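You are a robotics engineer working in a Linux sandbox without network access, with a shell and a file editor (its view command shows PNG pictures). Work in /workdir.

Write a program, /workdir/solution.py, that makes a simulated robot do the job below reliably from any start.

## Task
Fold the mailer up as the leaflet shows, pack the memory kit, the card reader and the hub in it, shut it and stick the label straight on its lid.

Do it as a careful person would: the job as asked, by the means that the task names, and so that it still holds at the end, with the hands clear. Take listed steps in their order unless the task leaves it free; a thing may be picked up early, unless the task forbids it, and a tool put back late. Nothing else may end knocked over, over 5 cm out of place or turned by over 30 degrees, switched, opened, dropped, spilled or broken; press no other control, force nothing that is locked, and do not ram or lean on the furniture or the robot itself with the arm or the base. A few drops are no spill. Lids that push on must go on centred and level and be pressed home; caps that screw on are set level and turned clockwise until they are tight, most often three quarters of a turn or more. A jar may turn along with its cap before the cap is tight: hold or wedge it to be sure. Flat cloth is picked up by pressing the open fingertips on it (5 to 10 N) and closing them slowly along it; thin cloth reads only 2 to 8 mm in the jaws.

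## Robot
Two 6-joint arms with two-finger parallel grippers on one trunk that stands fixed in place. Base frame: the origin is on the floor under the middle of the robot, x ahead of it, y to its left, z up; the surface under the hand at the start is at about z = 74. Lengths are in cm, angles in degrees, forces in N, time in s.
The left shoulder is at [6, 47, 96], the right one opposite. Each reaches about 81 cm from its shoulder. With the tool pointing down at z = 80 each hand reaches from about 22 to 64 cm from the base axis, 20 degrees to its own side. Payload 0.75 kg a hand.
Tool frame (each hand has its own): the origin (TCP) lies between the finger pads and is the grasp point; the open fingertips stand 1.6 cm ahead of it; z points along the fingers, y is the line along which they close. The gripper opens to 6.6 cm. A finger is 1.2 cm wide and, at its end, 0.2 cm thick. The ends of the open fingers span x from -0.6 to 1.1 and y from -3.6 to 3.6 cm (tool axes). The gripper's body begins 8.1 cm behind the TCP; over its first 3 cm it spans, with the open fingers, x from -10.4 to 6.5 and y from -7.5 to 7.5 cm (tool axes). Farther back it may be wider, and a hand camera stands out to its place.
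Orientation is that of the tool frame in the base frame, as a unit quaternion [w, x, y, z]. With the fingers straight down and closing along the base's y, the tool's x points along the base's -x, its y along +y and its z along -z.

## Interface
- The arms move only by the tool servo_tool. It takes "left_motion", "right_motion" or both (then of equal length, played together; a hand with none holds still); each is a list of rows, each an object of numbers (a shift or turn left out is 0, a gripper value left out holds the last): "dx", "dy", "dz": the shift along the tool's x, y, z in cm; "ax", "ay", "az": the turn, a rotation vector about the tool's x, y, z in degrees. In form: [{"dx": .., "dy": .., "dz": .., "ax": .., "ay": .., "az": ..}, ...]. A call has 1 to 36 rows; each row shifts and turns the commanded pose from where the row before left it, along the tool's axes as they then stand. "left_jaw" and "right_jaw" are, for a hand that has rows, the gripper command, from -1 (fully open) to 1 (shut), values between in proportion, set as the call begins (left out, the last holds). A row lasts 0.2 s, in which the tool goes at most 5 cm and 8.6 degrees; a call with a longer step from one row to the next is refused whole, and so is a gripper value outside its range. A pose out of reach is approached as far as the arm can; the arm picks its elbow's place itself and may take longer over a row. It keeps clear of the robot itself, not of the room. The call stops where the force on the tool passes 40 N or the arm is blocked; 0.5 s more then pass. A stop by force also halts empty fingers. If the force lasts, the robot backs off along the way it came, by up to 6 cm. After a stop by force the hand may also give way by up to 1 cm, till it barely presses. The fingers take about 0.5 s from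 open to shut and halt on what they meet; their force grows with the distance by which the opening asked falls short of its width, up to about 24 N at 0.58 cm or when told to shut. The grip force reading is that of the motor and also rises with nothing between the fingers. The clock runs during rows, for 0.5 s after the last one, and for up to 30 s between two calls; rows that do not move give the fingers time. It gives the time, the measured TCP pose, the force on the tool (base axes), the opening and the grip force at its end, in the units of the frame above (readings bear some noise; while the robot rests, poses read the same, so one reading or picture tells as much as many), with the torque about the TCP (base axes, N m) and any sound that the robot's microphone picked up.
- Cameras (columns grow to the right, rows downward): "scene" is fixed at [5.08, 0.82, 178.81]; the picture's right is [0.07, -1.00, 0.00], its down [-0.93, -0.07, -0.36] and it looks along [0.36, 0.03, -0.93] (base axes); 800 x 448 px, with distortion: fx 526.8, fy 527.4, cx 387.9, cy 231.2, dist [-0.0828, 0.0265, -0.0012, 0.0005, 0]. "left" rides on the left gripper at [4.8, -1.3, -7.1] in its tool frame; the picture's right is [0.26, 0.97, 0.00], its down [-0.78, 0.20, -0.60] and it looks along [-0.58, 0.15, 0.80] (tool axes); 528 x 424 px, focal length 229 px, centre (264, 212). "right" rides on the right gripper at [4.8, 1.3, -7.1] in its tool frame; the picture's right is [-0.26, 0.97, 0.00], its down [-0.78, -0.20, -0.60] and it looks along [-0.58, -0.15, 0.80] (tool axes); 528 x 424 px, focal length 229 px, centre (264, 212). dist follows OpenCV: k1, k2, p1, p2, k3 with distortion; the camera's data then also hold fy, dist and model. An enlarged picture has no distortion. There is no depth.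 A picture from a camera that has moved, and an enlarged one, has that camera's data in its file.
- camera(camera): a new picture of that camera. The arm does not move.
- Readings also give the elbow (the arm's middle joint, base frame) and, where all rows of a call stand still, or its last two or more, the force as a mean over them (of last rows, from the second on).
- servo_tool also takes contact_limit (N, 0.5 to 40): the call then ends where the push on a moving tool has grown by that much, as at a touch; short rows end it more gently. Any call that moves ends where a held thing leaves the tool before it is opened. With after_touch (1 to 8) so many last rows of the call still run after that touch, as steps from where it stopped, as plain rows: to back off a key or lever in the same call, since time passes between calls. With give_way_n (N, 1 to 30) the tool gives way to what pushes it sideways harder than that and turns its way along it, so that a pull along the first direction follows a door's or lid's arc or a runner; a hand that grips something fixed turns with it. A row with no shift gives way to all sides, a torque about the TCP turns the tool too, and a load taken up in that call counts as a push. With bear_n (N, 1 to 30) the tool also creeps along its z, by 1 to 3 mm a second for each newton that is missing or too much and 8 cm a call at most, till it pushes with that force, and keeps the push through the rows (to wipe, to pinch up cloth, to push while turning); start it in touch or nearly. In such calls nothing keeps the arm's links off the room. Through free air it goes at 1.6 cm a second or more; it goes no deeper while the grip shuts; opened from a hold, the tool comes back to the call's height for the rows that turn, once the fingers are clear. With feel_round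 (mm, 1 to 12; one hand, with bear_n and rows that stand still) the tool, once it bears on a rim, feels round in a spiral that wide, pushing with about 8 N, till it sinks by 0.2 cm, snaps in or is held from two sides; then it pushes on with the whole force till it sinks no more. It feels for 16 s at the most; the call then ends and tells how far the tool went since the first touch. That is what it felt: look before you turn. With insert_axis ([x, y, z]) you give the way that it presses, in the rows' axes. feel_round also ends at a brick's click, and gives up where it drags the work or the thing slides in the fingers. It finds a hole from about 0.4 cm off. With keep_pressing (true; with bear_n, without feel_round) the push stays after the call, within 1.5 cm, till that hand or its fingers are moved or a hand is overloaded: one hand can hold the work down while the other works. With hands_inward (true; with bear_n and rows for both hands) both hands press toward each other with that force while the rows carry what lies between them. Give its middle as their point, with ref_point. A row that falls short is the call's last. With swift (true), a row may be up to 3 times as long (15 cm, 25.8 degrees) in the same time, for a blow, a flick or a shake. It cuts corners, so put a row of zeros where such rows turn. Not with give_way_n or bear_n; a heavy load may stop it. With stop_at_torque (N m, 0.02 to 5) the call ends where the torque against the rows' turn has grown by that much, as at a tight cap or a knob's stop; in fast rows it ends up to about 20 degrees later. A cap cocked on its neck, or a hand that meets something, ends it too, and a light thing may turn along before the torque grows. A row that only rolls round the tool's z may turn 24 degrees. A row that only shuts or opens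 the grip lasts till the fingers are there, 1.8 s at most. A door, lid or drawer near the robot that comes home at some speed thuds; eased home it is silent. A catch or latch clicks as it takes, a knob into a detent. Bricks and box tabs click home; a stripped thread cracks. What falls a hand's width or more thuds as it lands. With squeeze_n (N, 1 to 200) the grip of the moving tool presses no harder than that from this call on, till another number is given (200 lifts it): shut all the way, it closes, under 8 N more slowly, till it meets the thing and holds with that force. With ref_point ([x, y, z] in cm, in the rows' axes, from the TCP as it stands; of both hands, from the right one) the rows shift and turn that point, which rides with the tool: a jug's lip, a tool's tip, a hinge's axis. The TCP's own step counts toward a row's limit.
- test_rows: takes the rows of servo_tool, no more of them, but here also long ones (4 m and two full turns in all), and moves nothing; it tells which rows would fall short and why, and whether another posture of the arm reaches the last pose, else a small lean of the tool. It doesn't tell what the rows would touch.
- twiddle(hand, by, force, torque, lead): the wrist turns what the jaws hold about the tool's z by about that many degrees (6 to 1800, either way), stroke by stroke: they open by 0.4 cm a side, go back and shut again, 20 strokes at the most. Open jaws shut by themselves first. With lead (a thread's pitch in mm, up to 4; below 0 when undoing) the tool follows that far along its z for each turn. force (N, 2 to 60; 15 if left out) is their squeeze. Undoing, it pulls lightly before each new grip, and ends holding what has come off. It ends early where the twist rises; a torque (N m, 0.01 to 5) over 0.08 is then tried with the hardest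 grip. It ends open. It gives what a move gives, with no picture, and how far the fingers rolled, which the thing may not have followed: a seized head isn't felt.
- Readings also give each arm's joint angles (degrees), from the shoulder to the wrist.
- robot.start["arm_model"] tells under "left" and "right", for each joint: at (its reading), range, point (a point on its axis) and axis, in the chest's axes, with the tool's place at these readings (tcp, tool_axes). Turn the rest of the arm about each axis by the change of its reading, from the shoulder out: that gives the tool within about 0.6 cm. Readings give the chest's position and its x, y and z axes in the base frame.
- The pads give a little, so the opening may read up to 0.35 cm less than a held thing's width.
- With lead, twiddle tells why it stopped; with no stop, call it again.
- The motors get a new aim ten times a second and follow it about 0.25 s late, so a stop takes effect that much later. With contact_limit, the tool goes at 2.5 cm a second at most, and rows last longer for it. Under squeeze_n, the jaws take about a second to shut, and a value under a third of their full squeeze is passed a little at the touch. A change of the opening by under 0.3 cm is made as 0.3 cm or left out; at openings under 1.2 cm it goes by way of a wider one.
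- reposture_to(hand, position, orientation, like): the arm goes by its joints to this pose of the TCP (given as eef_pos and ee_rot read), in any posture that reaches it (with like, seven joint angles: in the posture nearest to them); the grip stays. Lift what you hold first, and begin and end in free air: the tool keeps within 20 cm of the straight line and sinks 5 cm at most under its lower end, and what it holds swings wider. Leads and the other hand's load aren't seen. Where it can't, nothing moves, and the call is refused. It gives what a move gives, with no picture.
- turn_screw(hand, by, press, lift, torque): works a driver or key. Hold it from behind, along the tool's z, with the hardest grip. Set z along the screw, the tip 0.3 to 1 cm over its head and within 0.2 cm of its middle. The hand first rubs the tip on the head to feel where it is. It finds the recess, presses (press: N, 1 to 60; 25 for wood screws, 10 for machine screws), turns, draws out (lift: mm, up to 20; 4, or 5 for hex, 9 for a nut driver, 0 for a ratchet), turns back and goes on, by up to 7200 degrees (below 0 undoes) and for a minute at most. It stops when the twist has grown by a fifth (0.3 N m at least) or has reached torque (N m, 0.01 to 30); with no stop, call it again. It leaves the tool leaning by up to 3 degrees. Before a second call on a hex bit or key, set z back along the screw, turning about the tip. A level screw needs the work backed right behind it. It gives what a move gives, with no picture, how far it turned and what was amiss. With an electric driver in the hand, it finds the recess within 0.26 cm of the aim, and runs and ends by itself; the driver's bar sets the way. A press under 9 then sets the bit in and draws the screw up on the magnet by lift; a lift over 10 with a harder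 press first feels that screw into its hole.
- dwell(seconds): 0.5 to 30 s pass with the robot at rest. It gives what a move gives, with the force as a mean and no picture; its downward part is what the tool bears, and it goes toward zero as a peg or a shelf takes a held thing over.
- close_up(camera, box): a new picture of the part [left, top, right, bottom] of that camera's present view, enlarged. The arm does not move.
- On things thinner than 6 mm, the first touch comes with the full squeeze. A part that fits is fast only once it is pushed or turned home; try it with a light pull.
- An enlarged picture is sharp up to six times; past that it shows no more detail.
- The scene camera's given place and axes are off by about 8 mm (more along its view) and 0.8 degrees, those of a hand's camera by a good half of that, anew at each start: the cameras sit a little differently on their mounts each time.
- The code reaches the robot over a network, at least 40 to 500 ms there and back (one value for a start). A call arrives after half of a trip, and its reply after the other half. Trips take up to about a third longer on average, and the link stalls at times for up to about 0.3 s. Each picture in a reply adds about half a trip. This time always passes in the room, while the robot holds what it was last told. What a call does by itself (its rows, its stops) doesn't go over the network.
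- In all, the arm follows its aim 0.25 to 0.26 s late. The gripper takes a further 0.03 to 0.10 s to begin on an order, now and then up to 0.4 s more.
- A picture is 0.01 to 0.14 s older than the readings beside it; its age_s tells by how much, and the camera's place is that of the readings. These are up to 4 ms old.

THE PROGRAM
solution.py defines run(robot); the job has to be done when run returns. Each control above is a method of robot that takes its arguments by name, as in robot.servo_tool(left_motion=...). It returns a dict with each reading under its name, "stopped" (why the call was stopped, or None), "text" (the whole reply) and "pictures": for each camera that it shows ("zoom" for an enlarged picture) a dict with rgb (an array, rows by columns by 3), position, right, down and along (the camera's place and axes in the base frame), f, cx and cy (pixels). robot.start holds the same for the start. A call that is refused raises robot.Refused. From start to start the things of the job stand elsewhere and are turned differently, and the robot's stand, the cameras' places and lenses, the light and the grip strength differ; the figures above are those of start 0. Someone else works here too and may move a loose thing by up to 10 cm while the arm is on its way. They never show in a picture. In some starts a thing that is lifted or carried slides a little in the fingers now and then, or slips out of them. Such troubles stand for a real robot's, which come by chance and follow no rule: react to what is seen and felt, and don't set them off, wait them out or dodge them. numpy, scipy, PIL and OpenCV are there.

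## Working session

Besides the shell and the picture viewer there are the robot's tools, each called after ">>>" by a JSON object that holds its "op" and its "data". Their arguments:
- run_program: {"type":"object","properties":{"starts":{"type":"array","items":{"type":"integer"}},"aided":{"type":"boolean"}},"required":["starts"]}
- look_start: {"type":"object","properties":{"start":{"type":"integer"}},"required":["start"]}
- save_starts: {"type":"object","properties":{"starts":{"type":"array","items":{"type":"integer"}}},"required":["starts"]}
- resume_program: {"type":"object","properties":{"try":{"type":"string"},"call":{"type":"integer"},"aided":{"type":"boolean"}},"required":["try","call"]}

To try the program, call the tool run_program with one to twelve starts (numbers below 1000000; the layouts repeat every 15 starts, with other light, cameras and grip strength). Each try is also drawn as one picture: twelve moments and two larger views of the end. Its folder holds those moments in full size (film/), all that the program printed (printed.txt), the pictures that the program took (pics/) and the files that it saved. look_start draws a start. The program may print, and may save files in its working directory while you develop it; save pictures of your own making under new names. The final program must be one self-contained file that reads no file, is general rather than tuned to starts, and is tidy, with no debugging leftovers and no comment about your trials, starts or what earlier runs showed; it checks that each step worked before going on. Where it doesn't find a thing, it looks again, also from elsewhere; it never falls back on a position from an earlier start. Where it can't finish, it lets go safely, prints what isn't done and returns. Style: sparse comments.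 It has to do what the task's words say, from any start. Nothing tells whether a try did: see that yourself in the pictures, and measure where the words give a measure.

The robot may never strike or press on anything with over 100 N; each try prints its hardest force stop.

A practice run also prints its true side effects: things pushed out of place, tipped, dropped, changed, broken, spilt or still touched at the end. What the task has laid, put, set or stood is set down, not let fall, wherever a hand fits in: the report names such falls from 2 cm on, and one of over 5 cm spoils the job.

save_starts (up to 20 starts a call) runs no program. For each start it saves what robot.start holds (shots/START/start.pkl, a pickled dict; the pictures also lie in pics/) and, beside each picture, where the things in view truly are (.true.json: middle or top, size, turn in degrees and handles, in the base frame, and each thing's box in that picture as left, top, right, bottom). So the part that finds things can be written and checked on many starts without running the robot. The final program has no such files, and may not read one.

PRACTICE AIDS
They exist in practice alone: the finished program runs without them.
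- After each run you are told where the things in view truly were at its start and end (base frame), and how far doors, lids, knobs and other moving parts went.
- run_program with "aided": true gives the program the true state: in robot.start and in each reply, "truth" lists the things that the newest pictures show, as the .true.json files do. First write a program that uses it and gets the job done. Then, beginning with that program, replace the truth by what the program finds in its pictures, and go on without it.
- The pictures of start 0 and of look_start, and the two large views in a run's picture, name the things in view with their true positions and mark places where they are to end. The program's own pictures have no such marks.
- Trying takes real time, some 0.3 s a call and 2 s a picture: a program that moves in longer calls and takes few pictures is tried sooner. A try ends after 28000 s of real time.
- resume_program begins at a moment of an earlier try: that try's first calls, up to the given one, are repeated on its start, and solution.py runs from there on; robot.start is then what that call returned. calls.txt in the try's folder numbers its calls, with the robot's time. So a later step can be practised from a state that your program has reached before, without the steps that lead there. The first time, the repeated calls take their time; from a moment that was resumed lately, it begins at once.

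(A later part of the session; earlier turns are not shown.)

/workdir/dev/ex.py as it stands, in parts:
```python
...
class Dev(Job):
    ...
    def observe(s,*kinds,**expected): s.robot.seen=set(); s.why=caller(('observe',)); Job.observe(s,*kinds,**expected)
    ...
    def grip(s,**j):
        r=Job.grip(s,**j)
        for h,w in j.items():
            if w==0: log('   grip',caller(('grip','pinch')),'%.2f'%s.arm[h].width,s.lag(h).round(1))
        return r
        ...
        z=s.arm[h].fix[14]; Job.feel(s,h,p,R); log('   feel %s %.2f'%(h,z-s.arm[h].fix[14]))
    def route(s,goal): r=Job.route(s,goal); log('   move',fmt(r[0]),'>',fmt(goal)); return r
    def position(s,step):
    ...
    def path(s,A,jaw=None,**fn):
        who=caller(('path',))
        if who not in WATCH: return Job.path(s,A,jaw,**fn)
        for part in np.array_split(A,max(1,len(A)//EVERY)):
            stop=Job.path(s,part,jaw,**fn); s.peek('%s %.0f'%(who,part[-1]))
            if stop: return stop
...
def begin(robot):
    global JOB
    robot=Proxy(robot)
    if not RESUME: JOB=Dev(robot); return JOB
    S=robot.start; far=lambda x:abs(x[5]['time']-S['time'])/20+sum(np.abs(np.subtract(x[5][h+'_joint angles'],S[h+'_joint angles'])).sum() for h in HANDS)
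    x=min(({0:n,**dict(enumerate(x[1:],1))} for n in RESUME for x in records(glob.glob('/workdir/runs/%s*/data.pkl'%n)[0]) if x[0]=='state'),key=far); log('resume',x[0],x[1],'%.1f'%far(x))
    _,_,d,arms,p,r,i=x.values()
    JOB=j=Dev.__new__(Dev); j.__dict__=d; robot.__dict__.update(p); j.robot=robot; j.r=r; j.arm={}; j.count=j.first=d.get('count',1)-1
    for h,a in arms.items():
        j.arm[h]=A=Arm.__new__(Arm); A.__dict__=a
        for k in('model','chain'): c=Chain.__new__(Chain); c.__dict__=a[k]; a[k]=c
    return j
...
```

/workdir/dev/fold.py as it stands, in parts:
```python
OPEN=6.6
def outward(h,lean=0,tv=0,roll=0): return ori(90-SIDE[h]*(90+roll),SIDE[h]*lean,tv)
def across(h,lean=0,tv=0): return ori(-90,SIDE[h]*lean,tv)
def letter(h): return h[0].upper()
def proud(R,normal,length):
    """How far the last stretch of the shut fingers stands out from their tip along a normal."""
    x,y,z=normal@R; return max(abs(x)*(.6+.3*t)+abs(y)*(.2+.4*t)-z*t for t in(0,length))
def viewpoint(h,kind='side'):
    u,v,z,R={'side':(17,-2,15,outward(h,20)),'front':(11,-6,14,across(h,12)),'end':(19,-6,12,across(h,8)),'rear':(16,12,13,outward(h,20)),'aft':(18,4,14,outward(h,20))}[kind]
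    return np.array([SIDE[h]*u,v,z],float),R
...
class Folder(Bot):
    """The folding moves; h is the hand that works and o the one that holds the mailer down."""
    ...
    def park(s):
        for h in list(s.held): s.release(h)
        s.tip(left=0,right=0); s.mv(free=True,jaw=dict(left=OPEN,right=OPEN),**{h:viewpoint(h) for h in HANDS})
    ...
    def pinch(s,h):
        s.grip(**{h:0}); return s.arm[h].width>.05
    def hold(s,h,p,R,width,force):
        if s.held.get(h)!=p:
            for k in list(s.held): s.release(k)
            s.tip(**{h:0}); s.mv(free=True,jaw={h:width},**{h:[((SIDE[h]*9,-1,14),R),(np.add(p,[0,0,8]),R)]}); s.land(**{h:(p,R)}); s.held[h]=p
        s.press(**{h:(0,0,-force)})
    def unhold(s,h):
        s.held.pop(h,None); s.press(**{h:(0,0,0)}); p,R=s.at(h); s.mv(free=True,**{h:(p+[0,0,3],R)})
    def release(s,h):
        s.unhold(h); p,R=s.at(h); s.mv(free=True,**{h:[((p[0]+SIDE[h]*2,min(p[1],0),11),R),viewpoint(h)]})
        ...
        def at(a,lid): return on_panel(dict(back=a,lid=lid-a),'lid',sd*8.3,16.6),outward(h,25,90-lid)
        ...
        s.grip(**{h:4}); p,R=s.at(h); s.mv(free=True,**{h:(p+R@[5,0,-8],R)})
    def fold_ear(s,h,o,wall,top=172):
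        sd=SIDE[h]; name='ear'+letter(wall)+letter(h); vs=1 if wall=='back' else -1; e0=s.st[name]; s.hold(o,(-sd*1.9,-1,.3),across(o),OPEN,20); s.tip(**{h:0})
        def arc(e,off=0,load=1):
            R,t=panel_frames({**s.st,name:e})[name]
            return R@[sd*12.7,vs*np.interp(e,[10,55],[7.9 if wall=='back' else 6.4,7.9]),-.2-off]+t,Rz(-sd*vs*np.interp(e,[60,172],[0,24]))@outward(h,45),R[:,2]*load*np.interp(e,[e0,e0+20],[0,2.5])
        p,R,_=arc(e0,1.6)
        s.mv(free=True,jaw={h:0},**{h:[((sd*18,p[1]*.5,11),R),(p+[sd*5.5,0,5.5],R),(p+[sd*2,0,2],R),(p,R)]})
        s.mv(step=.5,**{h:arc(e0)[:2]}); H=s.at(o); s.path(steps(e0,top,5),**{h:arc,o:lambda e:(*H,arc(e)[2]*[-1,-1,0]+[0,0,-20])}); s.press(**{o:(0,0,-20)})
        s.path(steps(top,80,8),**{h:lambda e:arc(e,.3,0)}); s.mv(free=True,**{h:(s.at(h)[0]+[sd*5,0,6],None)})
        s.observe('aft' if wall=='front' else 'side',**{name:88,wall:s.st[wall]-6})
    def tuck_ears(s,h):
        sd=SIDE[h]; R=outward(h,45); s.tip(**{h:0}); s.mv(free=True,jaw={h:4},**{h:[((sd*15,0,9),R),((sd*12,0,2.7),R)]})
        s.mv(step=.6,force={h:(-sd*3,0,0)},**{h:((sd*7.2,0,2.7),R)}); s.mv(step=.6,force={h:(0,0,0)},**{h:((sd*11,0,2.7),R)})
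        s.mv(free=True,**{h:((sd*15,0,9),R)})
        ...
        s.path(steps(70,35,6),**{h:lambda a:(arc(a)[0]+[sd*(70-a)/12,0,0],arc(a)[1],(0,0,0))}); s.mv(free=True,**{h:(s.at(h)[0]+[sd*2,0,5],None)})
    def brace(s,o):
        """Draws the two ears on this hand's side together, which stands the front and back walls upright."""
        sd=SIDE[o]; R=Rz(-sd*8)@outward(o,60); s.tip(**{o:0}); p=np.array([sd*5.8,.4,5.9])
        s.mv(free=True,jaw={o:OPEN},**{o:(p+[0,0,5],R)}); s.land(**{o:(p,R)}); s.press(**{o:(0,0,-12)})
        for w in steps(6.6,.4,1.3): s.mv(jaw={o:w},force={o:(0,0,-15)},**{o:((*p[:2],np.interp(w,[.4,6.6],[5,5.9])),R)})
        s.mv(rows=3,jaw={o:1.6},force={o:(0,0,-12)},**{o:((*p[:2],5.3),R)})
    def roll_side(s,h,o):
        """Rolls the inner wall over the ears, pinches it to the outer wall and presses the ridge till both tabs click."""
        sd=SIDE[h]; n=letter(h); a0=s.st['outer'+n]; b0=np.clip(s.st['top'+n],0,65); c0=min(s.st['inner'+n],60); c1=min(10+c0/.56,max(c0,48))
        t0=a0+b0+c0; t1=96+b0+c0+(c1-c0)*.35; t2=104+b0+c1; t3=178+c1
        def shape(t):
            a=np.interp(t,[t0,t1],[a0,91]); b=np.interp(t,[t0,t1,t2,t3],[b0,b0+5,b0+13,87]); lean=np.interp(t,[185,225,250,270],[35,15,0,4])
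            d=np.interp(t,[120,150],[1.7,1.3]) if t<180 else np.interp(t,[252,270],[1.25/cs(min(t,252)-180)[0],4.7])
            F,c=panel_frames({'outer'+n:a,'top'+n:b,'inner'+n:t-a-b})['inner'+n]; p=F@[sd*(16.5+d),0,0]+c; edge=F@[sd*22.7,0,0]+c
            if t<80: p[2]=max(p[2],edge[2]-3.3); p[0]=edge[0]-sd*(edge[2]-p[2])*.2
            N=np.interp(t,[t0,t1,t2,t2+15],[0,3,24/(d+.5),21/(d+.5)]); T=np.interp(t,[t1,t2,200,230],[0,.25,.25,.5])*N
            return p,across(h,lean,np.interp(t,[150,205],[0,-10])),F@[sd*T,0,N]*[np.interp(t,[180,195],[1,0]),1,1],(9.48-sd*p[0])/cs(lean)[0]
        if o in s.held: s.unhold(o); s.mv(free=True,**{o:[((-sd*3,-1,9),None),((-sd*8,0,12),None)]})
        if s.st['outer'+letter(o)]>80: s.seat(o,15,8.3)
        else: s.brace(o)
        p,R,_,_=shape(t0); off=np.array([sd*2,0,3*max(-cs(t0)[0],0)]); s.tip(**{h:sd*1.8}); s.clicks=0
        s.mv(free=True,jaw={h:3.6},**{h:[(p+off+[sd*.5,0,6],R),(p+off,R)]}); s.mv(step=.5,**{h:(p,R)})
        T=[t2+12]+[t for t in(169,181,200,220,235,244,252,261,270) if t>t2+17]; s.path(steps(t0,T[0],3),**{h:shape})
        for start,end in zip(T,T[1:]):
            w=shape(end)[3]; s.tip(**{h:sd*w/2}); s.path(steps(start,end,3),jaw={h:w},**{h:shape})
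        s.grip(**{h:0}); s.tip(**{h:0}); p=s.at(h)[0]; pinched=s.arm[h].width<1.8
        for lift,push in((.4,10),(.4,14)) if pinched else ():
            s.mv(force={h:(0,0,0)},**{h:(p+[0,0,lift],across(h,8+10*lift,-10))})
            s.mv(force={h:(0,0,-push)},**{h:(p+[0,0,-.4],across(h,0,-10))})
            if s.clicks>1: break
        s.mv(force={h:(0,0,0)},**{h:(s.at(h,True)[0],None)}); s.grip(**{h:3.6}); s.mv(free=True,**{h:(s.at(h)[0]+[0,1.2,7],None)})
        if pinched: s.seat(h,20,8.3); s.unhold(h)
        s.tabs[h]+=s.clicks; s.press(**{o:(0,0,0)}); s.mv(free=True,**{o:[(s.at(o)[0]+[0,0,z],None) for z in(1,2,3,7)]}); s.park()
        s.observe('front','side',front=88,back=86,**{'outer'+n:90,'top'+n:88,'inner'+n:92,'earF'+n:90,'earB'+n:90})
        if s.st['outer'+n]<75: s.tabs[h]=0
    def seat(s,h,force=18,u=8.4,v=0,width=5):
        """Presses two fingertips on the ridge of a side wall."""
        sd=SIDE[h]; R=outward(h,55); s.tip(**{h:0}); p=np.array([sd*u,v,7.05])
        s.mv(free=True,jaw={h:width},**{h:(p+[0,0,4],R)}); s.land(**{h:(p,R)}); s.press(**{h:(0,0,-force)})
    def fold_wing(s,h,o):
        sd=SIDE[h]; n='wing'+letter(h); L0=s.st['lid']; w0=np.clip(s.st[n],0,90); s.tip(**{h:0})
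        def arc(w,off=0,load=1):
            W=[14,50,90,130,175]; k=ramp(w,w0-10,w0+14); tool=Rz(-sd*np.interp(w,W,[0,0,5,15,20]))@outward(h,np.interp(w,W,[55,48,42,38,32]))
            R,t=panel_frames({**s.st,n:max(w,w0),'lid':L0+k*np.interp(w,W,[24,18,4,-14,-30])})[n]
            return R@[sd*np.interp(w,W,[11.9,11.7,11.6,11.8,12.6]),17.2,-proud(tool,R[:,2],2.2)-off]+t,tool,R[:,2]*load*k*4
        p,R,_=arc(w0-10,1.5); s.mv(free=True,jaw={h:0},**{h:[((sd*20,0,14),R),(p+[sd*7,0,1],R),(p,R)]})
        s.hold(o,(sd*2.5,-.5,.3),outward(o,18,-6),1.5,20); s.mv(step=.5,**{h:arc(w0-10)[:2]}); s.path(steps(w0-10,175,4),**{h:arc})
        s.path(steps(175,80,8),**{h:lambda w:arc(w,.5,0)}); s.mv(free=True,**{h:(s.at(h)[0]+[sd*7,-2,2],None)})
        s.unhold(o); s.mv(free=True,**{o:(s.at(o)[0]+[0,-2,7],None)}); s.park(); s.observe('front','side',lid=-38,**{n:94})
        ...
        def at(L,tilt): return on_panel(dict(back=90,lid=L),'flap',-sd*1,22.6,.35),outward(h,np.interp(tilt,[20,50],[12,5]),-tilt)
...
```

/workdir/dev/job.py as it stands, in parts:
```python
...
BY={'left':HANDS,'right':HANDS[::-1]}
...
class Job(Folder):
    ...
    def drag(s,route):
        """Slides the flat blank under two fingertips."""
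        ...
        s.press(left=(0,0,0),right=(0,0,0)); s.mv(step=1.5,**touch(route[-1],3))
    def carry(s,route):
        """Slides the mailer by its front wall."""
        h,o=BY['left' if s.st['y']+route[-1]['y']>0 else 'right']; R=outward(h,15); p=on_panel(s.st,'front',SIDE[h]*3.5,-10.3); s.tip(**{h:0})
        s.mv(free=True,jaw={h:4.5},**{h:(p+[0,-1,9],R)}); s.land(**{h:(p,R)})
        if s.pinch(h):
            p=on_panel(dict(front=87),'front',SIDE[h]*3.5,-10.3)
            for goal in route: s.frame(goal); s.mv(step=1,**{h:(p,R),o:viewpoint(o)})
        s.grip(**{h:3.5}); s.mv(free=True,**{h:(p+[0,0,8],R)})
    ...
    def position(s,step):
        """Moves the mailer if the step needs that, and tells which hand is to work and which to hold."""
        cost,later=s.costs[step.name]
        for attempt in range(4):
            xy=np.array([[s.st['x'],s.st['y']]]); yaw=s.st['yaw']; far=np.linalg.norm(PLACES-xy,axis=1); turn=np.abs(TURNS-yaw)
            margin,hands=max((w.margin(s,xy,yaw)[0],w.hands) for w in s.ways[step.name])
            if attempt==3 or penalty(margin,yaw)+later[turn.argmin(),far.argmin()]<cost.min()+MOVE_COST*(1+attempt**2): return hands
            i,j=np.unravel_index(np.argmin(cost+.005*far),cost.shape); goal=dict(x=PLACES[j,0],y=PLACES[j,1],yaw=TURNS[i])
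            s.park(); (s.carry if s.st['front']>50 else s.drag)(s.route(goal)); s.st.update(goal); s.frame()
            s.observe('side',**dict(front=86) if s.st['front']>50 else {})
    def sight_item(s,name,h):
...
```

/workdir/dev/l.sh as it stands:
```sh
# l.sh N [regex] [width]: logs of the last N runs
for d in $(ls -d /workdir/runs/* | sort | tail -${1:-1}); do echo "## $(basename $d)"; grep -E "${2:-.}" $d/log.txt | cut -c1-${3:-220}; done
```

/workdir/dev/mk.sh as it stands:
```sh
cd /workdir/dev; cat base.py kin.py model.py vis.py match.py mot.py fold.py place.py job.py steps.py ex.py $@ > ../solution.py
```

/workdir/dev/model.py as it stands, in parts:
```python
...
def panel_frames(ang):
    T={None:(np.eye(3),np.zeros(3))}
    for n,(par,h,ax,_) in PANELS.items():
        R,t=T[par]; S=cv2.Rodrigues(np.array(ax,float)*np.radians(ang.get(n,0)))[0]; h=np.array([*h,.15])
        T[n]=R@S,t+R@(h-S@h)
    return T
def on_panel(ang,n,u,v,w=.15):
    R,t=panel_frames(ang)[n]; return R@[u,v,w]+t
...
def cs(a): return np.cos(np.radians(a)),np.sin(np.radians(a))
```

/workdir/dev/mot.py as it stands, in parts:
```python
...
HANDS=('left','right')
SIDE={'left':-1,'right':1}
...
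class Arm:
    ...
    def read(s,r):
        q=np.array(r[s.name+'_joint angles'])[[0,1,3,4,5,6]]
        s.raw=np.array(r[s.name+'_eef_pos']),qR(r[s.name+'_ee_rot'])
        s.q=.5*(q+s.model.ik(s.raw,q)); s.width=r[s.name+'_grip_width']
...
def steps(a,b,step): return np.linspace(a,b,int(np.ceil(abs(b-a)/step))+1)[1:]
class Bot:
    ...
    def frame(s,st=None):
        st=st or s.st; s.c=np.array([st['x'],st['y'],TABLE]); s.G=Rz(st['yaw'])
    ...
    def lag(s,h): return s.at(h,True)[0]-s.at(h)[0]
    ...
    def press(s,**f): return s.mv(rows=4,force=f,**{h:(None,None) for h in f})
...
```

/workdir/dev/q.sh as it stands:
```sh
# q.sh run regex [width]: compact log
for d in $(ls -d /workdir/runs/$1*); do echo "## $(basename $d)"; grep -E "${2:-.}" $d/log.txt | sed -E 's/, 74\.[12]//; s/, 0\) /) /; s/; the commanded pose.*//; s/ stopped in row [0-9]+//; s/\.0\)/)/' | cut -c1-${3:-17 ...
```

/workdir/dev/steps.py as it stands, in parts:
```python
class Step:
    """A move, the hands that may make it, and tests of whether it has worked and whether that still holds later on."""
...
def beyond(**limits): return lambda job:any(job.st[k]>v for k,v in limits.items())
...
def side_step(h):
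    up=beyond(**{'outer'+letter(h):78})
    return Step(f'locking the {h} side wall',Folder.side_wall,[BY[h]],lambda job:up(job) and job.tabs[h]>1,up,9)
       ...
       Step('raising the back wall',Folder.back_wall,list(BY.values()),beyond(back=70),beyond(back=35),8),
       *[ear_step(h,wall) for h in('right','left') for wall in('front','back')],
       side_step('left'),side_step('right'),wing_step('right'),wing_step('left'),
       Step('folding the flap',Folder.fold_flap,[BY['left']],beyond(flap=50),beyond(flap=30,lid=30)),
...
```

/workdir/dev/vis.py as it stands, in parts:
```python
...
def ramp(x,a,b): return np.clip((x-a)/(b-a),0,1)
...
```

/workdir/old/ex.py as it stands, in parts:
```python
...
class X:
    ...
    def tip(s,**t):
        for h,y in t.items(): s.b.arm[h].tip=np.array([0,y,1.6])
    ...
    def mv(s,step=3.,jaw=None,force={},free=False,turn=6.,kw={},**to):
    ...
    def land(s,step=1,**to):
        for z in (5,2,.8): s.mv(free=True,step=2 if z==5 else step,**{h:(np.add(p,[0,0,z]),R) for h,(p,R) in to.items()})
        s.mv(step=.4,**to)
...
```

```bash
cd /workdir/dev; python - <<'E'
s=open('fold.py').read()
s=s.replace("""R,t=panel_frames({**s.st,n:max(w,w0),'lid':L0+k*np.interp(w,W,[24,18,4,-14,-30])})[n]
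            return R@[sd*np.interp(w,W,[11.9,11.7,11.6,11.8,12.6]),17.2,-proud(tool,R[:,2],2.2)-off]+t,tool,R[:,2]*load*k*4""",
"""R,t=panel_frames({**s.st,n:max(w,w0),'lid':L0+k*np.interp(w,W,[24,22,10,-11,-25] if w0<20 else [20,16,5,-13,-25])})[n]
            return R@[sd*np.interp(w,W,[12.6,12.5,12.3,12.3,12.6]),17.2,-proud(tool,R[:,2],1.4)-off]+t,tool,R[:,2]*load*k*3.5""")
s=s.replace("""s.path(steps(w0-10,175,4),**{h:arc})
        s.path(steps(175,80,8),**{h:lambda w:arc(w,.5,0)})""","""s.path(steps(w0-10,115,4),**{h:arc})
        top=115 if np.linalg.norm(s.lag(h))>1.5 else 170; s.path(steps(114,top,4),**{h:arc})
        s.path(steps(top,80,8),**{h:lambda w:arc(w,.5,0)})""")
s=s.replace("def fold_ear(s,h,o,wall,top=172)","def fold_ear(s,h,o,wall,top=168)")
s=s.replace("""    def tuck_ears(s,h):""","""    def take_front(s,h,o,route):
        \"\"\"Pinches the front wall, which stands it upright, and slides the mailer by it through the given places.\"\"\"
        R=outward(h,15); p=on_panel(s.st,'front',SIDE[h]*3.5,-10.3); s.tip(**{h:0})
        s.mv(free=True,jaw={h:4.5},**{h:(p+[0,-1,9],R)}); s.land(**{h:(p,R)}); s.grip(**{h:2.5})
        p=on_panel(dict(front=88),'front',SIDE[h]*3.5,-10.3); s.mv(step=.5,**{h:(p,R)})
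        if s.pinch(h):
            for goal in route: s.frame(goal); s.mv(step=1,**{h:(p,R),o:viewpoint(o)})
        s.grip(**{h:3.5}); s.mv(free=True,**{h:(p+[0,0,8],R)})
    def stand_front(s,h,o):
        s.park(); s.take_front(h,o,[]); s.observe('side',front=84)
    def tuck_ears(s,h):""")
s=s.replace("""p=np.array([sd*5.8,.4,5.9])
""","""p=np.array([sd*5.8,.4+np.clip(s.st['front']-s.st['back'],-15,15)/30,5.9])
""")
s=s.replace("""**{o:((*p[:2],np.interp(w,[.4,6.6],[5,5.9])),R)})
        s.mv(rows=3,jaw={o:1.6},force={o:(0,0,-12)},**{o:((*p[:2],5.3),R)})""","""**{o:((p[0],np.interp(w,[2,6.6],[.4,p[1]]),np.interp(w,[.4,6.6],[5,5.9])),R)})
        s.mv(rows=3,jaw={o:1.6},force={o:(0,0,-12)},**{o:((p[0],.4,5.3),R)})""")
old=s[s.index("        sd=SIDE[h]; n=letter(h); a0=s.st['outer'+n]; b0="):s.index("        def shape(t):")]
s=s.replace(old,"""        sd=SIDE[h]; n=letter(h); a0=s.st['outer'+n]; tented=s.st['top'+n]+s.st['inner'+n]>60
        b0=0; c0=min(s.st['inner'+n],30); c1=min(10+c0/.56,48); t0=min(a0,55)+c0; t1=96+c0+(c1-c0)*.35; t2=104+c1; t3=178+c1
""")
s=s.replace("a=np.interp(t,[t0,t1],[a0,91]); b=np.interp(t,[t0,t1,t2,t3],[b0,b0+5,b0+13,87])","a=np.interp(t,[t0,t1],[t0-c0,91]); b=np.interp(t,[t0,t1,t2,t3],[0,5,13,87])").replace("        b0=0; c0=","        c0=")
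old=s[s.index("        p,R,_,_=shape(t0); off="):s.index("        for start,end in zip(T,T[1:]):")]
s=s.replace(old,"""        s.clicks=0; T=[181,200,220,235,244,252,261,270]
        if tented: s.raise_tent(h,a0,shape(T[0])[3])
        else:
            p,R,_,_=shape(t0); off=np.array([sd*2,0,3*max(-cs(t0)[0],0)]); s.tip(**{h:sd*1.8}); T.insert(0,t2+12)
            s.mv(free=True,jaw={h:3.6},**{h:[(p+off+[sd*.5,0,6],R),(p+off,R)]}); s.mv(step=.5,**{h:(p,R)}); s.path(steps(t0,T[0],3),**{h:shape})
""")
s=s.replace("""    def roll_side(s,h,o):""","""    def raise_tent(s,h,a0,width):
        \"\"\"Pushes up a side wall whose inner wall is already bent over, and closes the fingers to either side of its ridge.\"\"\"
        sd=SIDE[h]; n='outer'+letter(h); s.tip(**{h:-sd*3.3})
        def arc(a): return on_panel({n:a},n,sd*14.7,0,0),across(h,np.interp(a,[60,90],[45,35]),np.interp(a,[60,90],[0,-6])),(-sd*2*ramp(a,a0,a0+15),0,0)
        p,R,_=arc(a0-15); s.mv(free=True,jaw={h:OPEN},**{h:[(p+[sd*4,0,7],R),(p+[sd*2,0,2],R)]}); s.mv(step=.7,**{h:(p,R)}); s.path(steps(a0-15,90,4),**{h:arc})
        for w in steps(OPEN,width,1.2): s.tip(**{h:-sd*w/2}); s.mv(jaw={h:w},**{h:arc(90)[:2]})
    def roll_side(s,h,o):""")
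open('fold.py','w').write(s)
s=open('job.py').read()
old=s[s.index("    def carry(s,route):"):s.index("    def route(s,goal):")]
s=s.replace(old,"")
s=s.replace("""            s.park(); (s.carry if s.st['front']>50 else s.drag)(s.route(goal)); s.st.update(goal); s.frame()
            s.observe('side',**dict(front=86) if s.st['front']>50 else {})""","""            s.park(); standing=s.st['front']>50
            if standing: s.take_front(*BY['left' if s.st['y']+goal['y']>0 else 'right'],s.route(goal))
            else: s.drag(s.route(goal))
            s.st.update(goal); s.frame(); s.observe('side',**dict(front=86) if standing else {})""")
open('job.py','w').write(s)
s=open('steps.py').read()
s=s.replace("""       side_step('left'),""","""       Step('standing the front wall upright',Folder.stand_front,list(BY.values()),lambda job:True,beyond(front=78,outerL=78),12),
       side_step('left'),""")
open('steps.py','w').write(s)
s=open('ex.py').read()
s=s.replace("    _,_,d,arms,p,r,i=x.values()\n","    _,_,d,arms,p,r,i=x.values()\n")
open('ex.py','w').write(s)
E
cat > cfg.py <<'E'
RESUME=['068_start18','068_start21']; MORE=lambda s:2; WATCH=('fold_wing','roll_side','fold_ear'); EVERY=5
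def ZOOM(s,tag):
    sd=1 if 'right' in s.tried[-1] else -1
    return ([sd*7,8,10],15) if 'wing' in tag else ([sd*9,0,5],16) if 'roll' in tag else ([sd*8,-4,3],14)
_begin=begin
def begin(robot):
    j=_begin(robot)
    if j.st['outerR']>80: j.tried.append('standing the front wall upright')
    return j
E
sh mk.sh cfg.py; python dry.py 3
```

```text
3 980s  (40,6,-90) (33,10,-94) (37,2,-90) (31,9,-90) 
    raise_side:150 hands 0.6; brace:155 jumpr -27.6; seat:198 jumpr -33.5; fold_wing:207 hands 0.7; fold_wing:208 hands 1.0
```

>>> {"op": "resume_program", "data": {"try": "068_start18", "call": 318, "aided": true}}

```text
start 18: the program ran to its end; ended at 620 s after 91 calls; force stops 1, the hardest at 40 N; side effects: none; picture: runs/074_start18/film.png
truly, at the start (base frame, cm): mailer middle [35.4, 11.3, 74.1], turned -87.0 degrees; memory kit middle [45.4, 42.0, 75.2], turned 82.0 degrees; mailer inside top [35.8, 11.3, 74.3], turned -87.0 degrees; card reader middle [52.9, 40.9, 75.2], turned 82.0 degrees; hub middle [60.5, 39.9, 75.2], turned 82.0 degrees; label middle [32.9, -32.3, 81.5], turned -95.0 degrees; mailer right front ear middle [27.4, -0.4, 74.1], turned to -0.0 degrees (shut 90.0, open 0.0); mailer right outer wall middle [35.9, -1.3, 74.1], turned to -0.0 degrees (shut 90.0, open 0.0); mailer front wall middle [26.7, 10.9, 74.1], turned to 0.0 degrees (shut 90.0, open 0.0); mailer right wall top middle [36.1, -4.8, 74.1], turned to 0.0 degrees (shut 90.0, open 0.0); mailer right inner wall middle [36.2, -8.4, 74.1], turned to 0.0 degrees (shut 90.0, open 0.0); mailer right back ear middle [44.4, 0.3, 74.1], turned to 0.0 degrees (shut 90.0, open 0.0); mailer back wall middle [44.0, 11.7, 74.1], turned to -0.0 degrees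 (shut 90.0, open 0.0); mailer left inner wall middle [34.5, 31.0, 74.1], turned to 0.0 degrees (shut 90.0, open 0.0); mailer left front ear middle [26.3, 22.3, 74.1], turned to -0.0 degrees (shut 90.0, open 0.0); mailer left wall top middle [34.6, 27.5, 74.1], turned to 0.0 degrees (shut 90.0, open 0.0)
truly, at the end (base frame, cm): mailer middle [38.9, -3.4, 74.1], turned -90.0 degrees; memory kit middle [45.4, 42.0, 75.2], turned 82.0 degrees; mailer inside top [39.3, -3.4, 74.3], turned -90.0 degrees; card reader middle [52.9, 40.9, 75.2], turned 82.0 degrees; hub middle [60.5, 39.9, 75.2], turned 82.0 degrees; label middle [32.9, -32.3, 81.5], turned -95.0 degrees; mailer left inner wall middle [38.9, 10.0, 82.0], turned to 20.1 degrees (shut 90.0, open 0.0); mailer right front ear middle [35.4, -12.5, 77.6], turned to 86.9 degrees (shut 90.0, open 0.0); mailer right lid wing middle [47.7, -14.0, 84.8], turned to 0.2 degrees (shut 90.0, open 0.0); mailer left wall top middle [38.9, 11.0, 78.7], turned to 48.0 degrees (shut 90.0, open 0.0); mailer right back ear middle [42.0, -12.3, 77.3], turned to 91.4 degrees (shut 90.0, open 0.0); mailer right outer wall middle [38.9, -16.0, 74.2], turned to 0.1 degrees (shut 90.0, open 0.0); mailer right wall top middle [38.9, -19.6, 74.2], turned to 0.9 degrees (shut 90.0, open 0.0); mailer left outer wall middle [38.9, 8.5, 76.2], turned to 39.7 degrees (shut 90.0, open 0.0); mailer right inner wall middle [38.9, -23.1, 74.2], turned to 0.2 degrees (shut 90.0, open 0.0); mailer left front ear middle [35.4, 5.6, 77.6], turned to 89.4 degrees (shut 90.0, open 0.0)
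truly, parts that move: mailer right front ear turns from 90 (shut) to 0 (open) degrees: -0 at the start, -0 to 92.8 on the way, 86.9 at the end; mailer right outer wall turns from 90 (shut) to 0 (open) degrees: -0 at the start, -0 to 4.2 on the way, 0.1 at the end; mailer front wall turns from 90 (shut) to 0 (open) degrees: 0 at the start, 0 to 92.6 on the way, 81.6 at the end; mailer right wall top turns from 90 (shut) to 0 (open) degrees: 0 at the start, 0 to 1 on the way, 0.9 at the end; mailer right inner wall turns from 90 (shut) to 0 (open) degrees: 0 at the start, 0 to 0.2 on the way, 0.2 at the end; mailer right back ear turns from 90 (shut) to 0 (open) degrees: 0 at the start, 0 to 106.8 on the way, 91.4 at the end; mailer back wall turns from 90 (shut) to 0 (open) degrees: -0 at the start, -0 to 92.3 on the way, 87.9 at the end; mailer left inner wall turns from 90 (shut) to 0 (open) degrees: 0 at the start, 0 to 30.4 on the way, 20.1 at the end
```

>>> {"op": "resume_program", "data": {"try": "068_start21", "call": 518, "aided": true}}

```text
start 21: the program ran to its end; ended at 1078 s after 80 calls; force stops 0; side effects: none; picture: runs/075_start21/film.png
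truly, at the start (base frame, cm): mailer middle [32.5, 14.2, 74.1], turned -88.0 degrees; memory kit middle [53.7, 45.1, 75.2], turned -117.0 degrees; mailer inside top [32.9, 14.2, 74.3], turned -88.0 degrees; card reader middle [47.0, 48.5, 75.2], turned -117.0 degrees; hub middle [40.2, 52.0, 75.2], turned -117.0 degrees; label middle [34.1, -28.1, 81.5], turned -103.0 degrees; mailer right front ear middle [24.5, 2.5, 74.1], turned to -0.0 degrees (shut 90.0, open 0.0); mailer right outer wall middle [33.0, 1.6, 74.1], turned to -0.0 degrees (shut 90.0, open 0.0); mailer right wall top middle [33.2, -2.0, 74.1], turned to 0.0 degrees (shut 90.0, open 0.0); mailer front wall middle [23.9, 13.8, 74.1], turned to 0.0 degrees (shut 90.0, open 0.0); mailer right inner wall middle [33.3, -5.5, 74.1], turned to 0.0 degrees (shut 90.0, open 0.0); mailer right back ear middle [41.5, 3.2, 74.1], turned to 0.0 degrees (shut 90.0, open 0.0); mailer back wall middle [41.2, 14.5, 74.1], turned to -0.0 degrees (shut 90.0, open 0.0); mailer left inner wall middle [31.7, 33.9, 74.1], turned to 0.0 degrees (shut 90.0, open 0.0); mailer left wall top middle [31.9, 30.4, 74.1], turned to 0.0 degrees (shut 90.0, open 0.0); mailer left outer wall middle [32.0, 26.8, 74.1], turned to -0.0 degrees (shut 90.0, open 0.0)
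truly, at the end (base frame, cm): mailer middle [31.0, 8.0, 74.1], turned -91.0 degrees; memory kit middle [53.7, 45.1, 75.2], turned -117.0 degrees; mailer inside top [31.4, 8.0, 74.3], turned -91.0 degrees; card reader middle [47.0, 48.5, 75.2], turned -117.0 degrees; hub middle [40.2, 52.0, 75.2], turned -117.0 degrees; label middle [34.1, -28.1, 81.5], turned -103.0 degrees; mailer left wall top middle [31.1, 17.1, 80.6], turned to 94.1 degrees (shut 90.0, open 0.0); mailer right wall top middle [30.9, -1.0, 80.7], turned to 89.3 degrees (shut 90.0, open 0.0); mailer left lid wing middle [38.4, 16.0, 86.1], turned to 93.3 degrees (shut 90.0, open 0.0); mailer right lid wing middle [38.3, -0.1, 86.1], turned to 93.7 degrees (shut 90.0, open 0.0); mailer left outer wall middle [31.1, 17.4, 77.4], turned to 89.6 degrees (shut 90.0, open 0.0); mailer right outer wall middle [30.9, -1.3, 77.4], turned to 89.6 degrees (shut 90.0, open 0.0); mailer left front ear middle [28.1, 17.1, 77.3], turned to 89.5 degrees (shut 90.0, open 0.0); mailer right front ear middle [27.9, -0.9, 77.3], turned to 89.6 degrees (shut 90.0, open 0.0); mailer left inner wall middle [31.1, 16.7, 77.4], turned to 85.3 degrees (shut 90.0, open 0.0); mailer right inner wall middle [30.9, -0.6, 77.5], turned to 90.0 degrees (shut 90.0, open 0.0)
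truly, parts that move: mailer right front ear turns from 90 (shut) to 0 (open) degrees: -0 at the start, -0 to 89.8 on the way, 89.6 at the end; mailer right outer wall turns from 90 (shut) to 0 (open) degrees: -0 at the start, -0 to 89.6 on the way, 89.6 at the end; mailer right wall top turns from 90 (shut) to 0 (open) degrees: 0 at the start, 0 to 89.3 on the way, 89.3 at the end; mailer front wall turns from 90 (shut) to 0 (open) degrees: 0 at the start, 0 to 89.7 on the way, 89.7 at the end; mailer right inner wall turns from 90 (shut) to 0 (open) degrees: 0 at the start, 0 to 90 on the way, 90 at the end; mailer right back ear turns from 90 (shut) to 0 (open) degrees: 0 at the start, 0 to 89.7 on the way, 89.5 at the end; mailer back wall turns from 90 (shut) to 0 (open) degrees: -0 at the start, -0 to 90.7 on the way, 89.1 at the end; mailer left inner wall turns from 90 (shut) to 0 (open) degrees: 0 at the start, 0 to 85.3 on the way, 85.3 at the end
```

```bash
cd /workdir/dev; sh l.sh 2 . 260 | sed -E 's/, 74\.[12]//; s/, 0\) /) /'
```

```text
## 074_start18
resume 068_start18 12 1.0
== 12 [6] standing the front wall upright call 318 t496
   grip take_front 0.23 [-0.1  0.1  0.1]
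  stand_front t533 (36.6, 1.3, -90.0) d(0.1 0.1 0.6) front=(85) innerR=0(26) outerL=32
== 13 [7] locking the left side wall call 338 t533
    . roll_side 73 (37.3, 1.0, 74.8, -89.0, 4) front=92 back=89 outerR=4 earFR=87 outerL=44 | l[-15.4  -0.    8.2][ 0.1 -0.   0.1] r[6.  0.5 5.4][0.2 0.1 0.1]
    . roll_side 91 (37.3, 1.0, 74.8, -89.0, 4) outerL=57 | l[-12.8   0.1   8.6][0.1 0.1 0.4] r[6.  0.5 5.4][0.2 0.1 0.1]
    . roll_side 105 (37.3, 1.0, 74.8, -89.0, 4) outerL=71 | l[-11.    0.    8.8][0.  0.  0.1] r[6.  0.5 5.4][0.2 0.1 0.1]
    . roll_side 120 (37.3, 1.0, 74.8, -89.0, 4) outerL=86 | l[-9.1 -0.1  8.9][ 0.1 -0.1  0. ] r[6.  0.5 5.4][0.2 0.1 0.1]
    . roll_side 135 (37.4, 0.8, 74.5, -90.0, 2) outerL=90 topL=8 | l[-8.3  0.1  8.4][-0.1  0.1 -0.1] r[6.  0.5 5.4][0.2 0.1 0.1]
    . roll_side 149 (37.3, 0.5, -89.0) topL=14 innerL=27 earBL=94 | l[-8.2 -0.   7.6][-0.2 -0.  -0.5] r[6.  0.4 5.3][ 0.2 -0.   0. ]
    . roll_side 164 (37.3, 0.5, -89.0) topL=40 | l[-7.8  0.   7.4][-0.1  0.  -0.4] r[6.  0.3 5.3][ 0.2 -0.1  0. ]
    . roll_side 181 (37.3, 0.5, -89.0) topL=65 earBL=91 | l[-7.6 -0.   7. ][-0.1 -0.  -0.3] r[6.  0.3 5.3][ 0.2 -0.1  0. ]
    . roll_side 200 (37.3, 0.5, -89.0) topL=68 innerL=24 | l[-7.5  0.   7.1][-0.2  0.   0.4] r[6.  0.3 5.3][ 0.2 -0.1  0. ]
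    . roll_side 220 (37.5, 0.3, -90.0) topL=70 innerL=22 | l[-7.3  0.4  7. ][-0.1  0.4  1.2] r[6.1 0.4 5.3][ 0.3 -0.  -0. ]
    . roll_side 235 (37.8, -0.1, -92.0) | l[-7.   1.   7.1][0.2 1.  2.1] r[6.1 0.3 5.2][ 0.3 -0.1 -0.1]
  !! 374 roll_side stopped in row 3 (left hand): the force on the tool passed its limit at 40 N 
    . roll_side 244 (37.9, -0.4, -92.0) topL=68 | l[-6.7  1.1  7.2][0. 0. 0.] r[6.1 0.3 5.2][0. 0. 0.]
    . roll_side 252 (38.2, -1.0, -92.0) topL=72 innerL=19 | l[-6.   1.4  7.1][1.1 1.4 4.2] r[6.1 0.3 5.2][ 0. -0. -0.]
    . roll_side 261 (38.3, -1.1, -92.0) front=84 outerL=86 topL=64 innerL=23 | l[-6.5  1.5  7.3][1.2 1.5 4.9] r[6.1 0.3 5.2][ 0. -0. -0.]
    . roll_side 270 (38.3, -1.1, -92.0) outerL=82 topL=68 | l[-6.8  1.5  7.2][1.6 1.5 5.3] r[6.1 0.3 5.2][ 0. -0. -0.]
   grip roll_side 0.00 [1.4 1.6 5.3]
   seat left other width 1.60 lag [ 0.01 -0.01 -0.01]
  roll_side t616 (38.9, -3.4, -90.0) d(0.1 0.3 0.3) front=82 back=(88) innerR=0(34) outerL=40 topL=48(27) innerL=20(41) earFL=89 earBL=89
STUCK more
## 075_start21
resume 068_start21 18 1.5
== 18 [9] folding the right wing call 518 t936
    . fold_wing 45 (31.0, 7.9, -91.0) earBR=90 wingR=54 | l[ 2.6 -0.5  0.6][ 0.1 -0.   0.3] r[11.5  4.9 12.2][-0.4 -0.8 -0.3]
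    . fold_wing 68 (31.0, 7.9, -91.0) wingR=74 | l[ 2.6 -0.5  0.6][ 0.1 -0.   0.3] r[10.   4.7 13.1][-0.3 -0.5  0. ]
    . fold_wing 92 (31.0, 7.9, -91.0) lid=-36 wingR=98 | l[ 2.6 -0.5  0.6][ 0.1 -0.   0.3] r[ 8.4  5.3 13.5][-0.3 -0.3  0.1]
    . fold_wing 115 (31.0, 7.9, -91.0) lid=-46 wingR=120 | l[ 2.7 -0.5  0.6][ 0.2 -0.   0.3] r[ 6.7  6.8 13.2][-0.1 -0.   0.1]
    . fold_wing 142 (31.0, 7.9, -91.0) lid=-54 wingR=149 | l[ 2.7 -0.5  0.6][ 0.2 -0.   0.3] r[ 5.1  8.7 11.7][ 0.1  0.1 -0.1]
    . fold_wing 170 (31.0, 7.9, -91.0) lid=-67 wingR=172 | l[ 2.7 -0.5  0.6][ 0.2 -0.   0.3] r[ 4.4 10.3  9.5][ 0.5  0.5 -0.3]
    . fold_wing 125 (31.0, 7.9, -91.0) lid=-49 wingR=122 | l[ 2.7 -0.5  0.6][ 0.2 -0.   0.3] r[ 6.6  7.4 12.8][ 0.1 -0.  -0.2]
    . fold_wing 80 (31.0, 7.9, -91.0) wingR=94 | l[ 2.7 -0.5  0.6][ 0.2 -0.   0.3] r[10.1  5.4 13.1][ 0.1  0.1 -0.2]
  fold_wing t1007 (30.9, 8.0, -91.0) d(-0.0 0.5 1.2) lid=(-42) topR=89(79) wingR=94
== 19 [10] folding the left wing call 556 t1007
    . fold_wing 13 (31.0, 8.1, -91.0) wingL=18 | l[-12.8   6.9  11.1][-0.1 -0.5 -0.5] r[-2.6 -0.5  0.6][-0.1 -0.   0.3]
    . fold_wing 37 (31.0, 8.1, -91.0) wingL=40 | l[-12.    4.8  11.9][ 0.2 -0.7 -0.3] r[-2.6 -0.5  0.6][-0.1 -0.   0.3]
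    . fold_wing 56 (31.0, 8.1, -91.0) wingL=57 | l[-11.    4.   12.6][ 0.1 -0.5 -0.2] r[-2.6 -0.5  0.6][-0.1 -0.   0.3]
    . fold_wing 76 (31.0, 8.1, -91.0) lid=-21 wingL=73 | l[-9.7  4.4 13.2][ 0.1 -0.1  0. ] r[-2.6 -0.5  0.6][-0.1 -0.   0.3]
    . fold_wing 95 (31.0, 8.1, -91.0) lid=-36 wingL=98 | l[-8.2  5.1 13.4][ 0.2 -0.1  0. ] r[-2.6 -0.5  0.5][-0.1 -0.   0.2]
    . fold_wing 115 (31.0, 8.1, -91.0) lid=-45 wingL=118 | l[-6.7  6.4 13.1][ 0.2 -0.1 -0.1] r[-2.6 -0.5  0.5][-0.1 -0.   0.2]
    . fold_wing 142 (31.0, 8.1, -91.0) lid=-53 wingL=146 | l[-5.1  8.5 11.7][-0.1  0.1 -0.2] r[-2.6 -0.5  0.5][-0.1 -0.   0.2]
    . fold_wing 170 (31.0, 8.1, -91.0) lid=-66 wingL=172 | l[-4.3 10.2  9.5][-0.5  0.3 -0.2] r[-2.6 -0.5  0.5][-0.1 -0.   0.2]
    . fold_wing 125 (31.0, 8.1, -91.0) lid=-46 wingL=119 | l[-6.7  7.2 12.7][-0.2  0.  -0.3] r[-2.6 -0.5  0.5][-0.1 -0.   0.2]
    . fold_wing 80 (31.0, 8.1, -91.0) wingL=93 | l[-10.2   4.7  13. ][-0.2  0.  -0.2] r[-2.6 -0.5  0.5][-0.1 -0.   0.2]
  fold_wing t1071 (31.0, 8.0, -91.0) d(-0.1 0.6 1.2) lid=(-43) topR=89(79) wingL=93
STUCK more
```

```bash
cd /workdir/dev; grep -h "front_wall t" ../runs/068*/log.txt | grep -o "front=[0-9()]*" | tr '\n' ' '; python - <<'E'
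s=open('fold.py').read()
old=s[s.index("    def take_front(s,h,o,route):"):s.index("    def tuck_ears(s,h):")]
s=s.replace(old,'''    def square_walls(s,h,o):
        """Takes the back and the front ear by the top and swings their walls upright again."""
        sd=SIDE[h]; R=across(h,14,-8); s.hold(o,(-sd*3,-1,.3),across(o),2,20); s.tip(**{h:0})
        for wall,vs in(('back',1),('front',-1)):
            ear='ear'+letter(wall)+letter(h); a0=min(s.st[wall],84); p=on_panel(s.st,ear,sd*11.7,vs*10)
            def arc(a): return on_panel({wall:a,ear:90},ear,sd*11.7,vs*10),R,ramp(a,a0,a0+6)*np.array([0,-vs*3.5,-2])
            s.mv(free=True,jaw={h:3.3},**{h:(p+[sd*2,0,7],R)}); s.land(**{h:(p,R)}); s.mv(rows=3,jaw={h:1.4},**{h:arc(a0)[:2]})
            s.grip(**{h:0}); s.path(steps(a0,93,2.5),**{h:arc}); s.mv(force={h:(0,0,0)},**{h:arc(88)[:2]})
            s.grip(**{h:2.6}); s.mv(free=True,**{h:(s.at(h)[0]+[sd*1.3,0,5],R)})
        s.observe('aft',front=84,back=87)
''')
old=s[s.index("    def brace(s,o):"):s.index("    def raise_tent(s,h,a0,width):")]
s=s.replace(old,'')
s=s.replace("""        if o in s.held: s.unhold(o); s.mv(free=True,**{o:[((-sd*3,-1,9),None),((-sd*8,0,12),None)]})
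        if s.st['outer'+letter(o)]>80: s.seat(o,15,8.3)
        else: s.brace(o)
""","""        if s.st['outer'+letter(o)]<80: s.hold(o,(-sd*4,-.3,.3),across(o,15),0,20)
        else:
            if o in s.held: s.release(o)
            s.seat(o,15,8.3)
""")
s=s.replace("""s.tabs[h]+=s.clicks; s.press(**{o:(0,0,0)}); s.mv(free=True,**{o:[(s.at(o)[0]+[0,0,z],None) for z in(1,2,3,7)]}); s.park()""","""s.tabs[h]+=s.clicks; s.unhold(o); s.mv(free=True,**{o:(s.at(o)[0]+[0,0,6],None)}); s.park()""")
s=s.replace("lean=np.interp(t,[185,225,250,270],[35,15,0,4])","lean=np.interp(t,[185,225,250,270],[35,15,3,5])")
s=s.replace("""        if pinched: s.seat(h,20,8.3); s.unhold(h)
""","""        if pinched and s.clicks<2: s.seat(h,20,8.3); s.unhold(h)
""")
open('fold.py','w').write(s)
s=open('job.py').read()
s=s.replace("""    def route(s,goal):""",'''    def carry(s,route):
        """Slides the mailer by its front wall."""
        h,o=BY['left' if s.st['y']+route[-1]['y']>0 else 'right']; R=outward(h,15); p=on_panel(s.st,'front',SIDE[h]*3.5,-10.3); s.tip(**{h:0})
        s.mv(free=True,jaw={h:4.5},**{h:(p+[0,-1,9],R)}); s.land(**{h:(p,R)})
        if s.pinch(h):
            p=on_panel(dict(front=87),'front',SIDE[h]*3.5,-10.3)
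            for goal in route: s.frame(goal); s.mv(step=1,**{h:(p,R),o:viewpoint(o)})
        s.grip(**{h:3.5}); s.mv(free=True,**{h:(p+[0,0,8],R)})
    def route(s,goal):''')
s=s.replace("""            if standing: s.take_front(*BY['left' if s.st['y']+goal['y']>0 else 'right'],s.route(goal))
            else: s.drag(s.route(goal))
""","""            (s.carry if standing else s.drag)(s.route(goal))
""")
open('job.py','w').write(s)
s=open('steps.py').read()
s=s.replace("""       Step('standing the front wall upright',Folder.stand_front,list(BY.values()),lambda job:True,beyond(front=78,outerL=78),12),
""","""       Step('squaring the walls',Folder.square_walls,[BY['right']],lambda job:True,lambda job:job.st['outerL']>78 or min(job.st['front'],job.st['back'])>80,12),
""").replace("for h in('right','left') for wall","for h in HANDS for wall")
open('steps.py','w').write(s)
E
sed -i "s/standing the front wall upright/squaring the walls/" cfg.py
sh mk.sh cfg.py; python dry.py 3 6
```

```text
front=5 front=85 front=7 front=84 front=4 front=84 front=6 front=84 front=6 front=84 front=(1) front=( front=( front=( front=6 front=74 front=86 front=0 front=5 front=83 front=7 front=78 3 986s  (40,6,-90) (33,10,-94) (37,2,-90) (31,9,-90) 
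    raise_side:150 hands 0.6; roll_side:179 hands 1.0; roll_side:183 hands 1.1; roll_side:185 hands 1.1; roll_side:187 hands 0.8; fold_wing:202 hands 0.7; fold_wing:203 hands 1.0
6 987s  (40,6,-90) (33,11,-94) (36,4,-90) (31,9,-94) 
    raise_side:150 hands 0.6; roll_side:179 hands 1.0; roll_side:183 hands 1.1; roll_side:185 hands 1.1; roll_side:187 hands 0.8; fold_wing:202 hands 0.7; fold_wing:203 hands 1.0; pick_label:180 platr 1.0; lay_label:240 jumpr -27.8
```

```bash
cd /workdir/dev; sh q.sh 068_start23 "bear|front_wall|back_wall"; sh q.sh 068_start20 "bear|front_wall" | tail -5; sed -i 's/s.hold(o,(-sd\*4,-.3,.3),across(o,15),0,20)/s.hold(o,(-sd*4.3,-.3,.3),across(o,18),0,20)/' fold.py; sh mk.sh cfg.py; python dry.py 3
```

```text
## 068_start23
  front_wall t117 (39.7, -7.9, -94) d(0.2 0.0 -0.4) front=7
   bear 150
  front_wall t151 (39.7, -7.9, -94) d(0.2 -0.0 -0.5) front=78 earFR=-10 earFL=-10
  back_wall t214 (32.8, -11.4, -86) d(0.2 0.1 -0.6) back=-0 lid=(20)
   bear 163
  back_wall t281 (33.1, -11.3, -88) d(0.1 0.1 -0.0) back=(91) lid=(-37) earBR=-42 earBL=(-41)
   bear 145
  front_wall t352 (40.9, 7.2, -95) d(-0.5 -0.4 -0.2) front=74 earFR=-1(112) earFL=-1
   bear 143
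  front_wall t386 (41.0, 7.1, -96) d(-0.4 -0.5 -0.1) front=86 earFR=-10(112) earFL=-10
   bear 164
3 986s  (40,6,-90) (33,10,-94) (37,2,-90) (31,9,-90) 
    raise_side:150 hands 0.6; fold_wing:202 hands 0.7; fold_wing:203 hands 1.0
```

>>> {"op": "resume_program", "data": {"try": "068_start18", "call": 318, "aided": true}}

```text
start 18: the program ran to its end; ended at 650 s after 101 calls; force stops 0; side effects: none; picture: runs/076_start18/film.png
truly, at the start (base frame, cm): mailer middle [35.4, 11.3, 74.1], turned -87.0 degrees; memory kit middle [45.4, 42.0, 75.2], turned 82.0 degrees; mailer inside top [35.8, 11.3, 74.3], turned -87.0 degrees; card reader middle [52.9, 40.9, 75.2], turned 82.0 degrees; hub middle [60.5, 39.9, 75.2], turned 82.0 degrees; label middle [32.9, -32.3, 81.5], turned -95.0 degrees; mailer right front ear middle [27.4, -0.4, 74.1], turned to -0.0 degrees (shut 90.0, open 0.0); mailer right outer wall middle [35.9, -1.3, 74.1], turned to -0.0 degrees (shut 90.0, open 0.0); mailer front wall middle [26.7, 10.9, 74.1], turned to 0.0 degrees (shut 90.0, open 0.0); mailer right wall top middle [36.1, -4.8, 74.1], turned to 0.0 degrees (shut 90.0, open 0.0); mailer right inner wall middle [36.2, -8.4, 74.1], turned to 0.0 degrees (shut 90.0, open 0.0); mailer right back ear middle [44.4, 0.3, 74.1], turned to 0.0 degrees (shut 90.0, open 0.0); mailer back wall middle [44.0, 11.7, 74.1], turned to -0.0 degrees (shut 90.0, open 0.0); mailer left inner wall middle [34.5, 31.0, 74.1], turned to 0.0 degrees (shut 90.0, open 0.0); mailer left front ear middle [26.3, 22.3, 74.1], turned to -0.0 degrees (shut 90.0, open 0.0); mailer left wall top middle [34.6, 27.5, 74.1], turned to 0.0 degrees (shut 90.0, open 0.0)
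truly, at the end (base frame, cm): mailer middle [36.4, 1.5, 74.1], turned -90.0 degrees; memory kit middle [45.4, 42.0, 75.2], turned 82.0 degrees; mailer inside top [36.8, 1.5, 74.3], turned -90.0 degrees; card reader middle [52.9, 40.9, 75.2], turned 82.0 degrees; label middle [32.9, -32.3, 81.5], turned -95.0 degrees; mailer left wall top middle [36.5, 14.9, 79.5], turned to 45.7 degrees (shut 90.0, open 0.0); mailer left inner wall middle [36.5, 11.8, 80.8], turned to 67.3 degrees (shut 90.0, open 0.0); mailer left outer wall middle [36.5, 12.9, 76.7], turned to 50.8 degrees (shut 90.0, open 0.0); mailer right lid wing middle [46.5, -9.1, 84.2], turned to -0.6 degrees (shut 90.0, open 0.0); mailer left lid wing middle [46.6, 12.1, 84.2], turned to -0.1 degrees (shut 90.0, open 0.0); mailer left front ear middle [33.1, 10.3, 77.5], turned to 94.7 degrees (shut 90.0, open 0.0); mailer right front ear middle [33.0, -7.6, 77.5], turned to 85.1 degrees (shut 90.0, open 0.0); mailer left back ear middle [39.9, 10.5, 77.5], turned to 89.2 degrees (shut 90.0, open 0.0); mailer right back ear middle [39.8, -7.6, 77.5], turned to 86.7 degrees (shut 90.0, open 0.0); mailer right inner wall middle [36.3, -18.2, 74.2], turned to 0.2 degrees (shut 90.0, open 0.0); mailer right wall top middle [36.4, -14.7, 74.2], turned to 1.0 degrees (shut 90.0, open 0.0)
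truly, parts that move: mailer right front ear turns from 90 (shut) to 0 (open) degrees: -0 at the start, -0 to 91.8 on the way, 85.1 at the end; mailer right outer wall turns from 90 (shut) to 0 (open) degrees: -0 at the start, -0 to 0.1 on the way, 0 at the end; mailer front wall turns from 90 (shut) to 0 (open) degrees: 0 at the start, 0 to 85.6 on the way, 83.8 at the end; mailer right wall top turns from 90 (shut) to 0 (open) degrees: 0 at the start, 0 to 1 on the way, 1 at the end; mailer right inner wall turns from 90 (shut) to 0 (open) degrees: 0 at the start, 0 to 0.2 on the way, 0.2 at the end; mailer right back ear turns from 90 (shut) to 0 (open) degrees: 0 at the start, 0 to 91.5 on the way, 86.7 at the end; mailer back wall turns from 90 (shut) to 0 (open) degrees: -0 at the start, -0 to 83.5 on the way, 82.7 at the end; mailer left inner wall turns from 90 (shut) to 0 (open) degrees: 0 at the start, 0 to 117.5 on the way, 67.3 at the end
```

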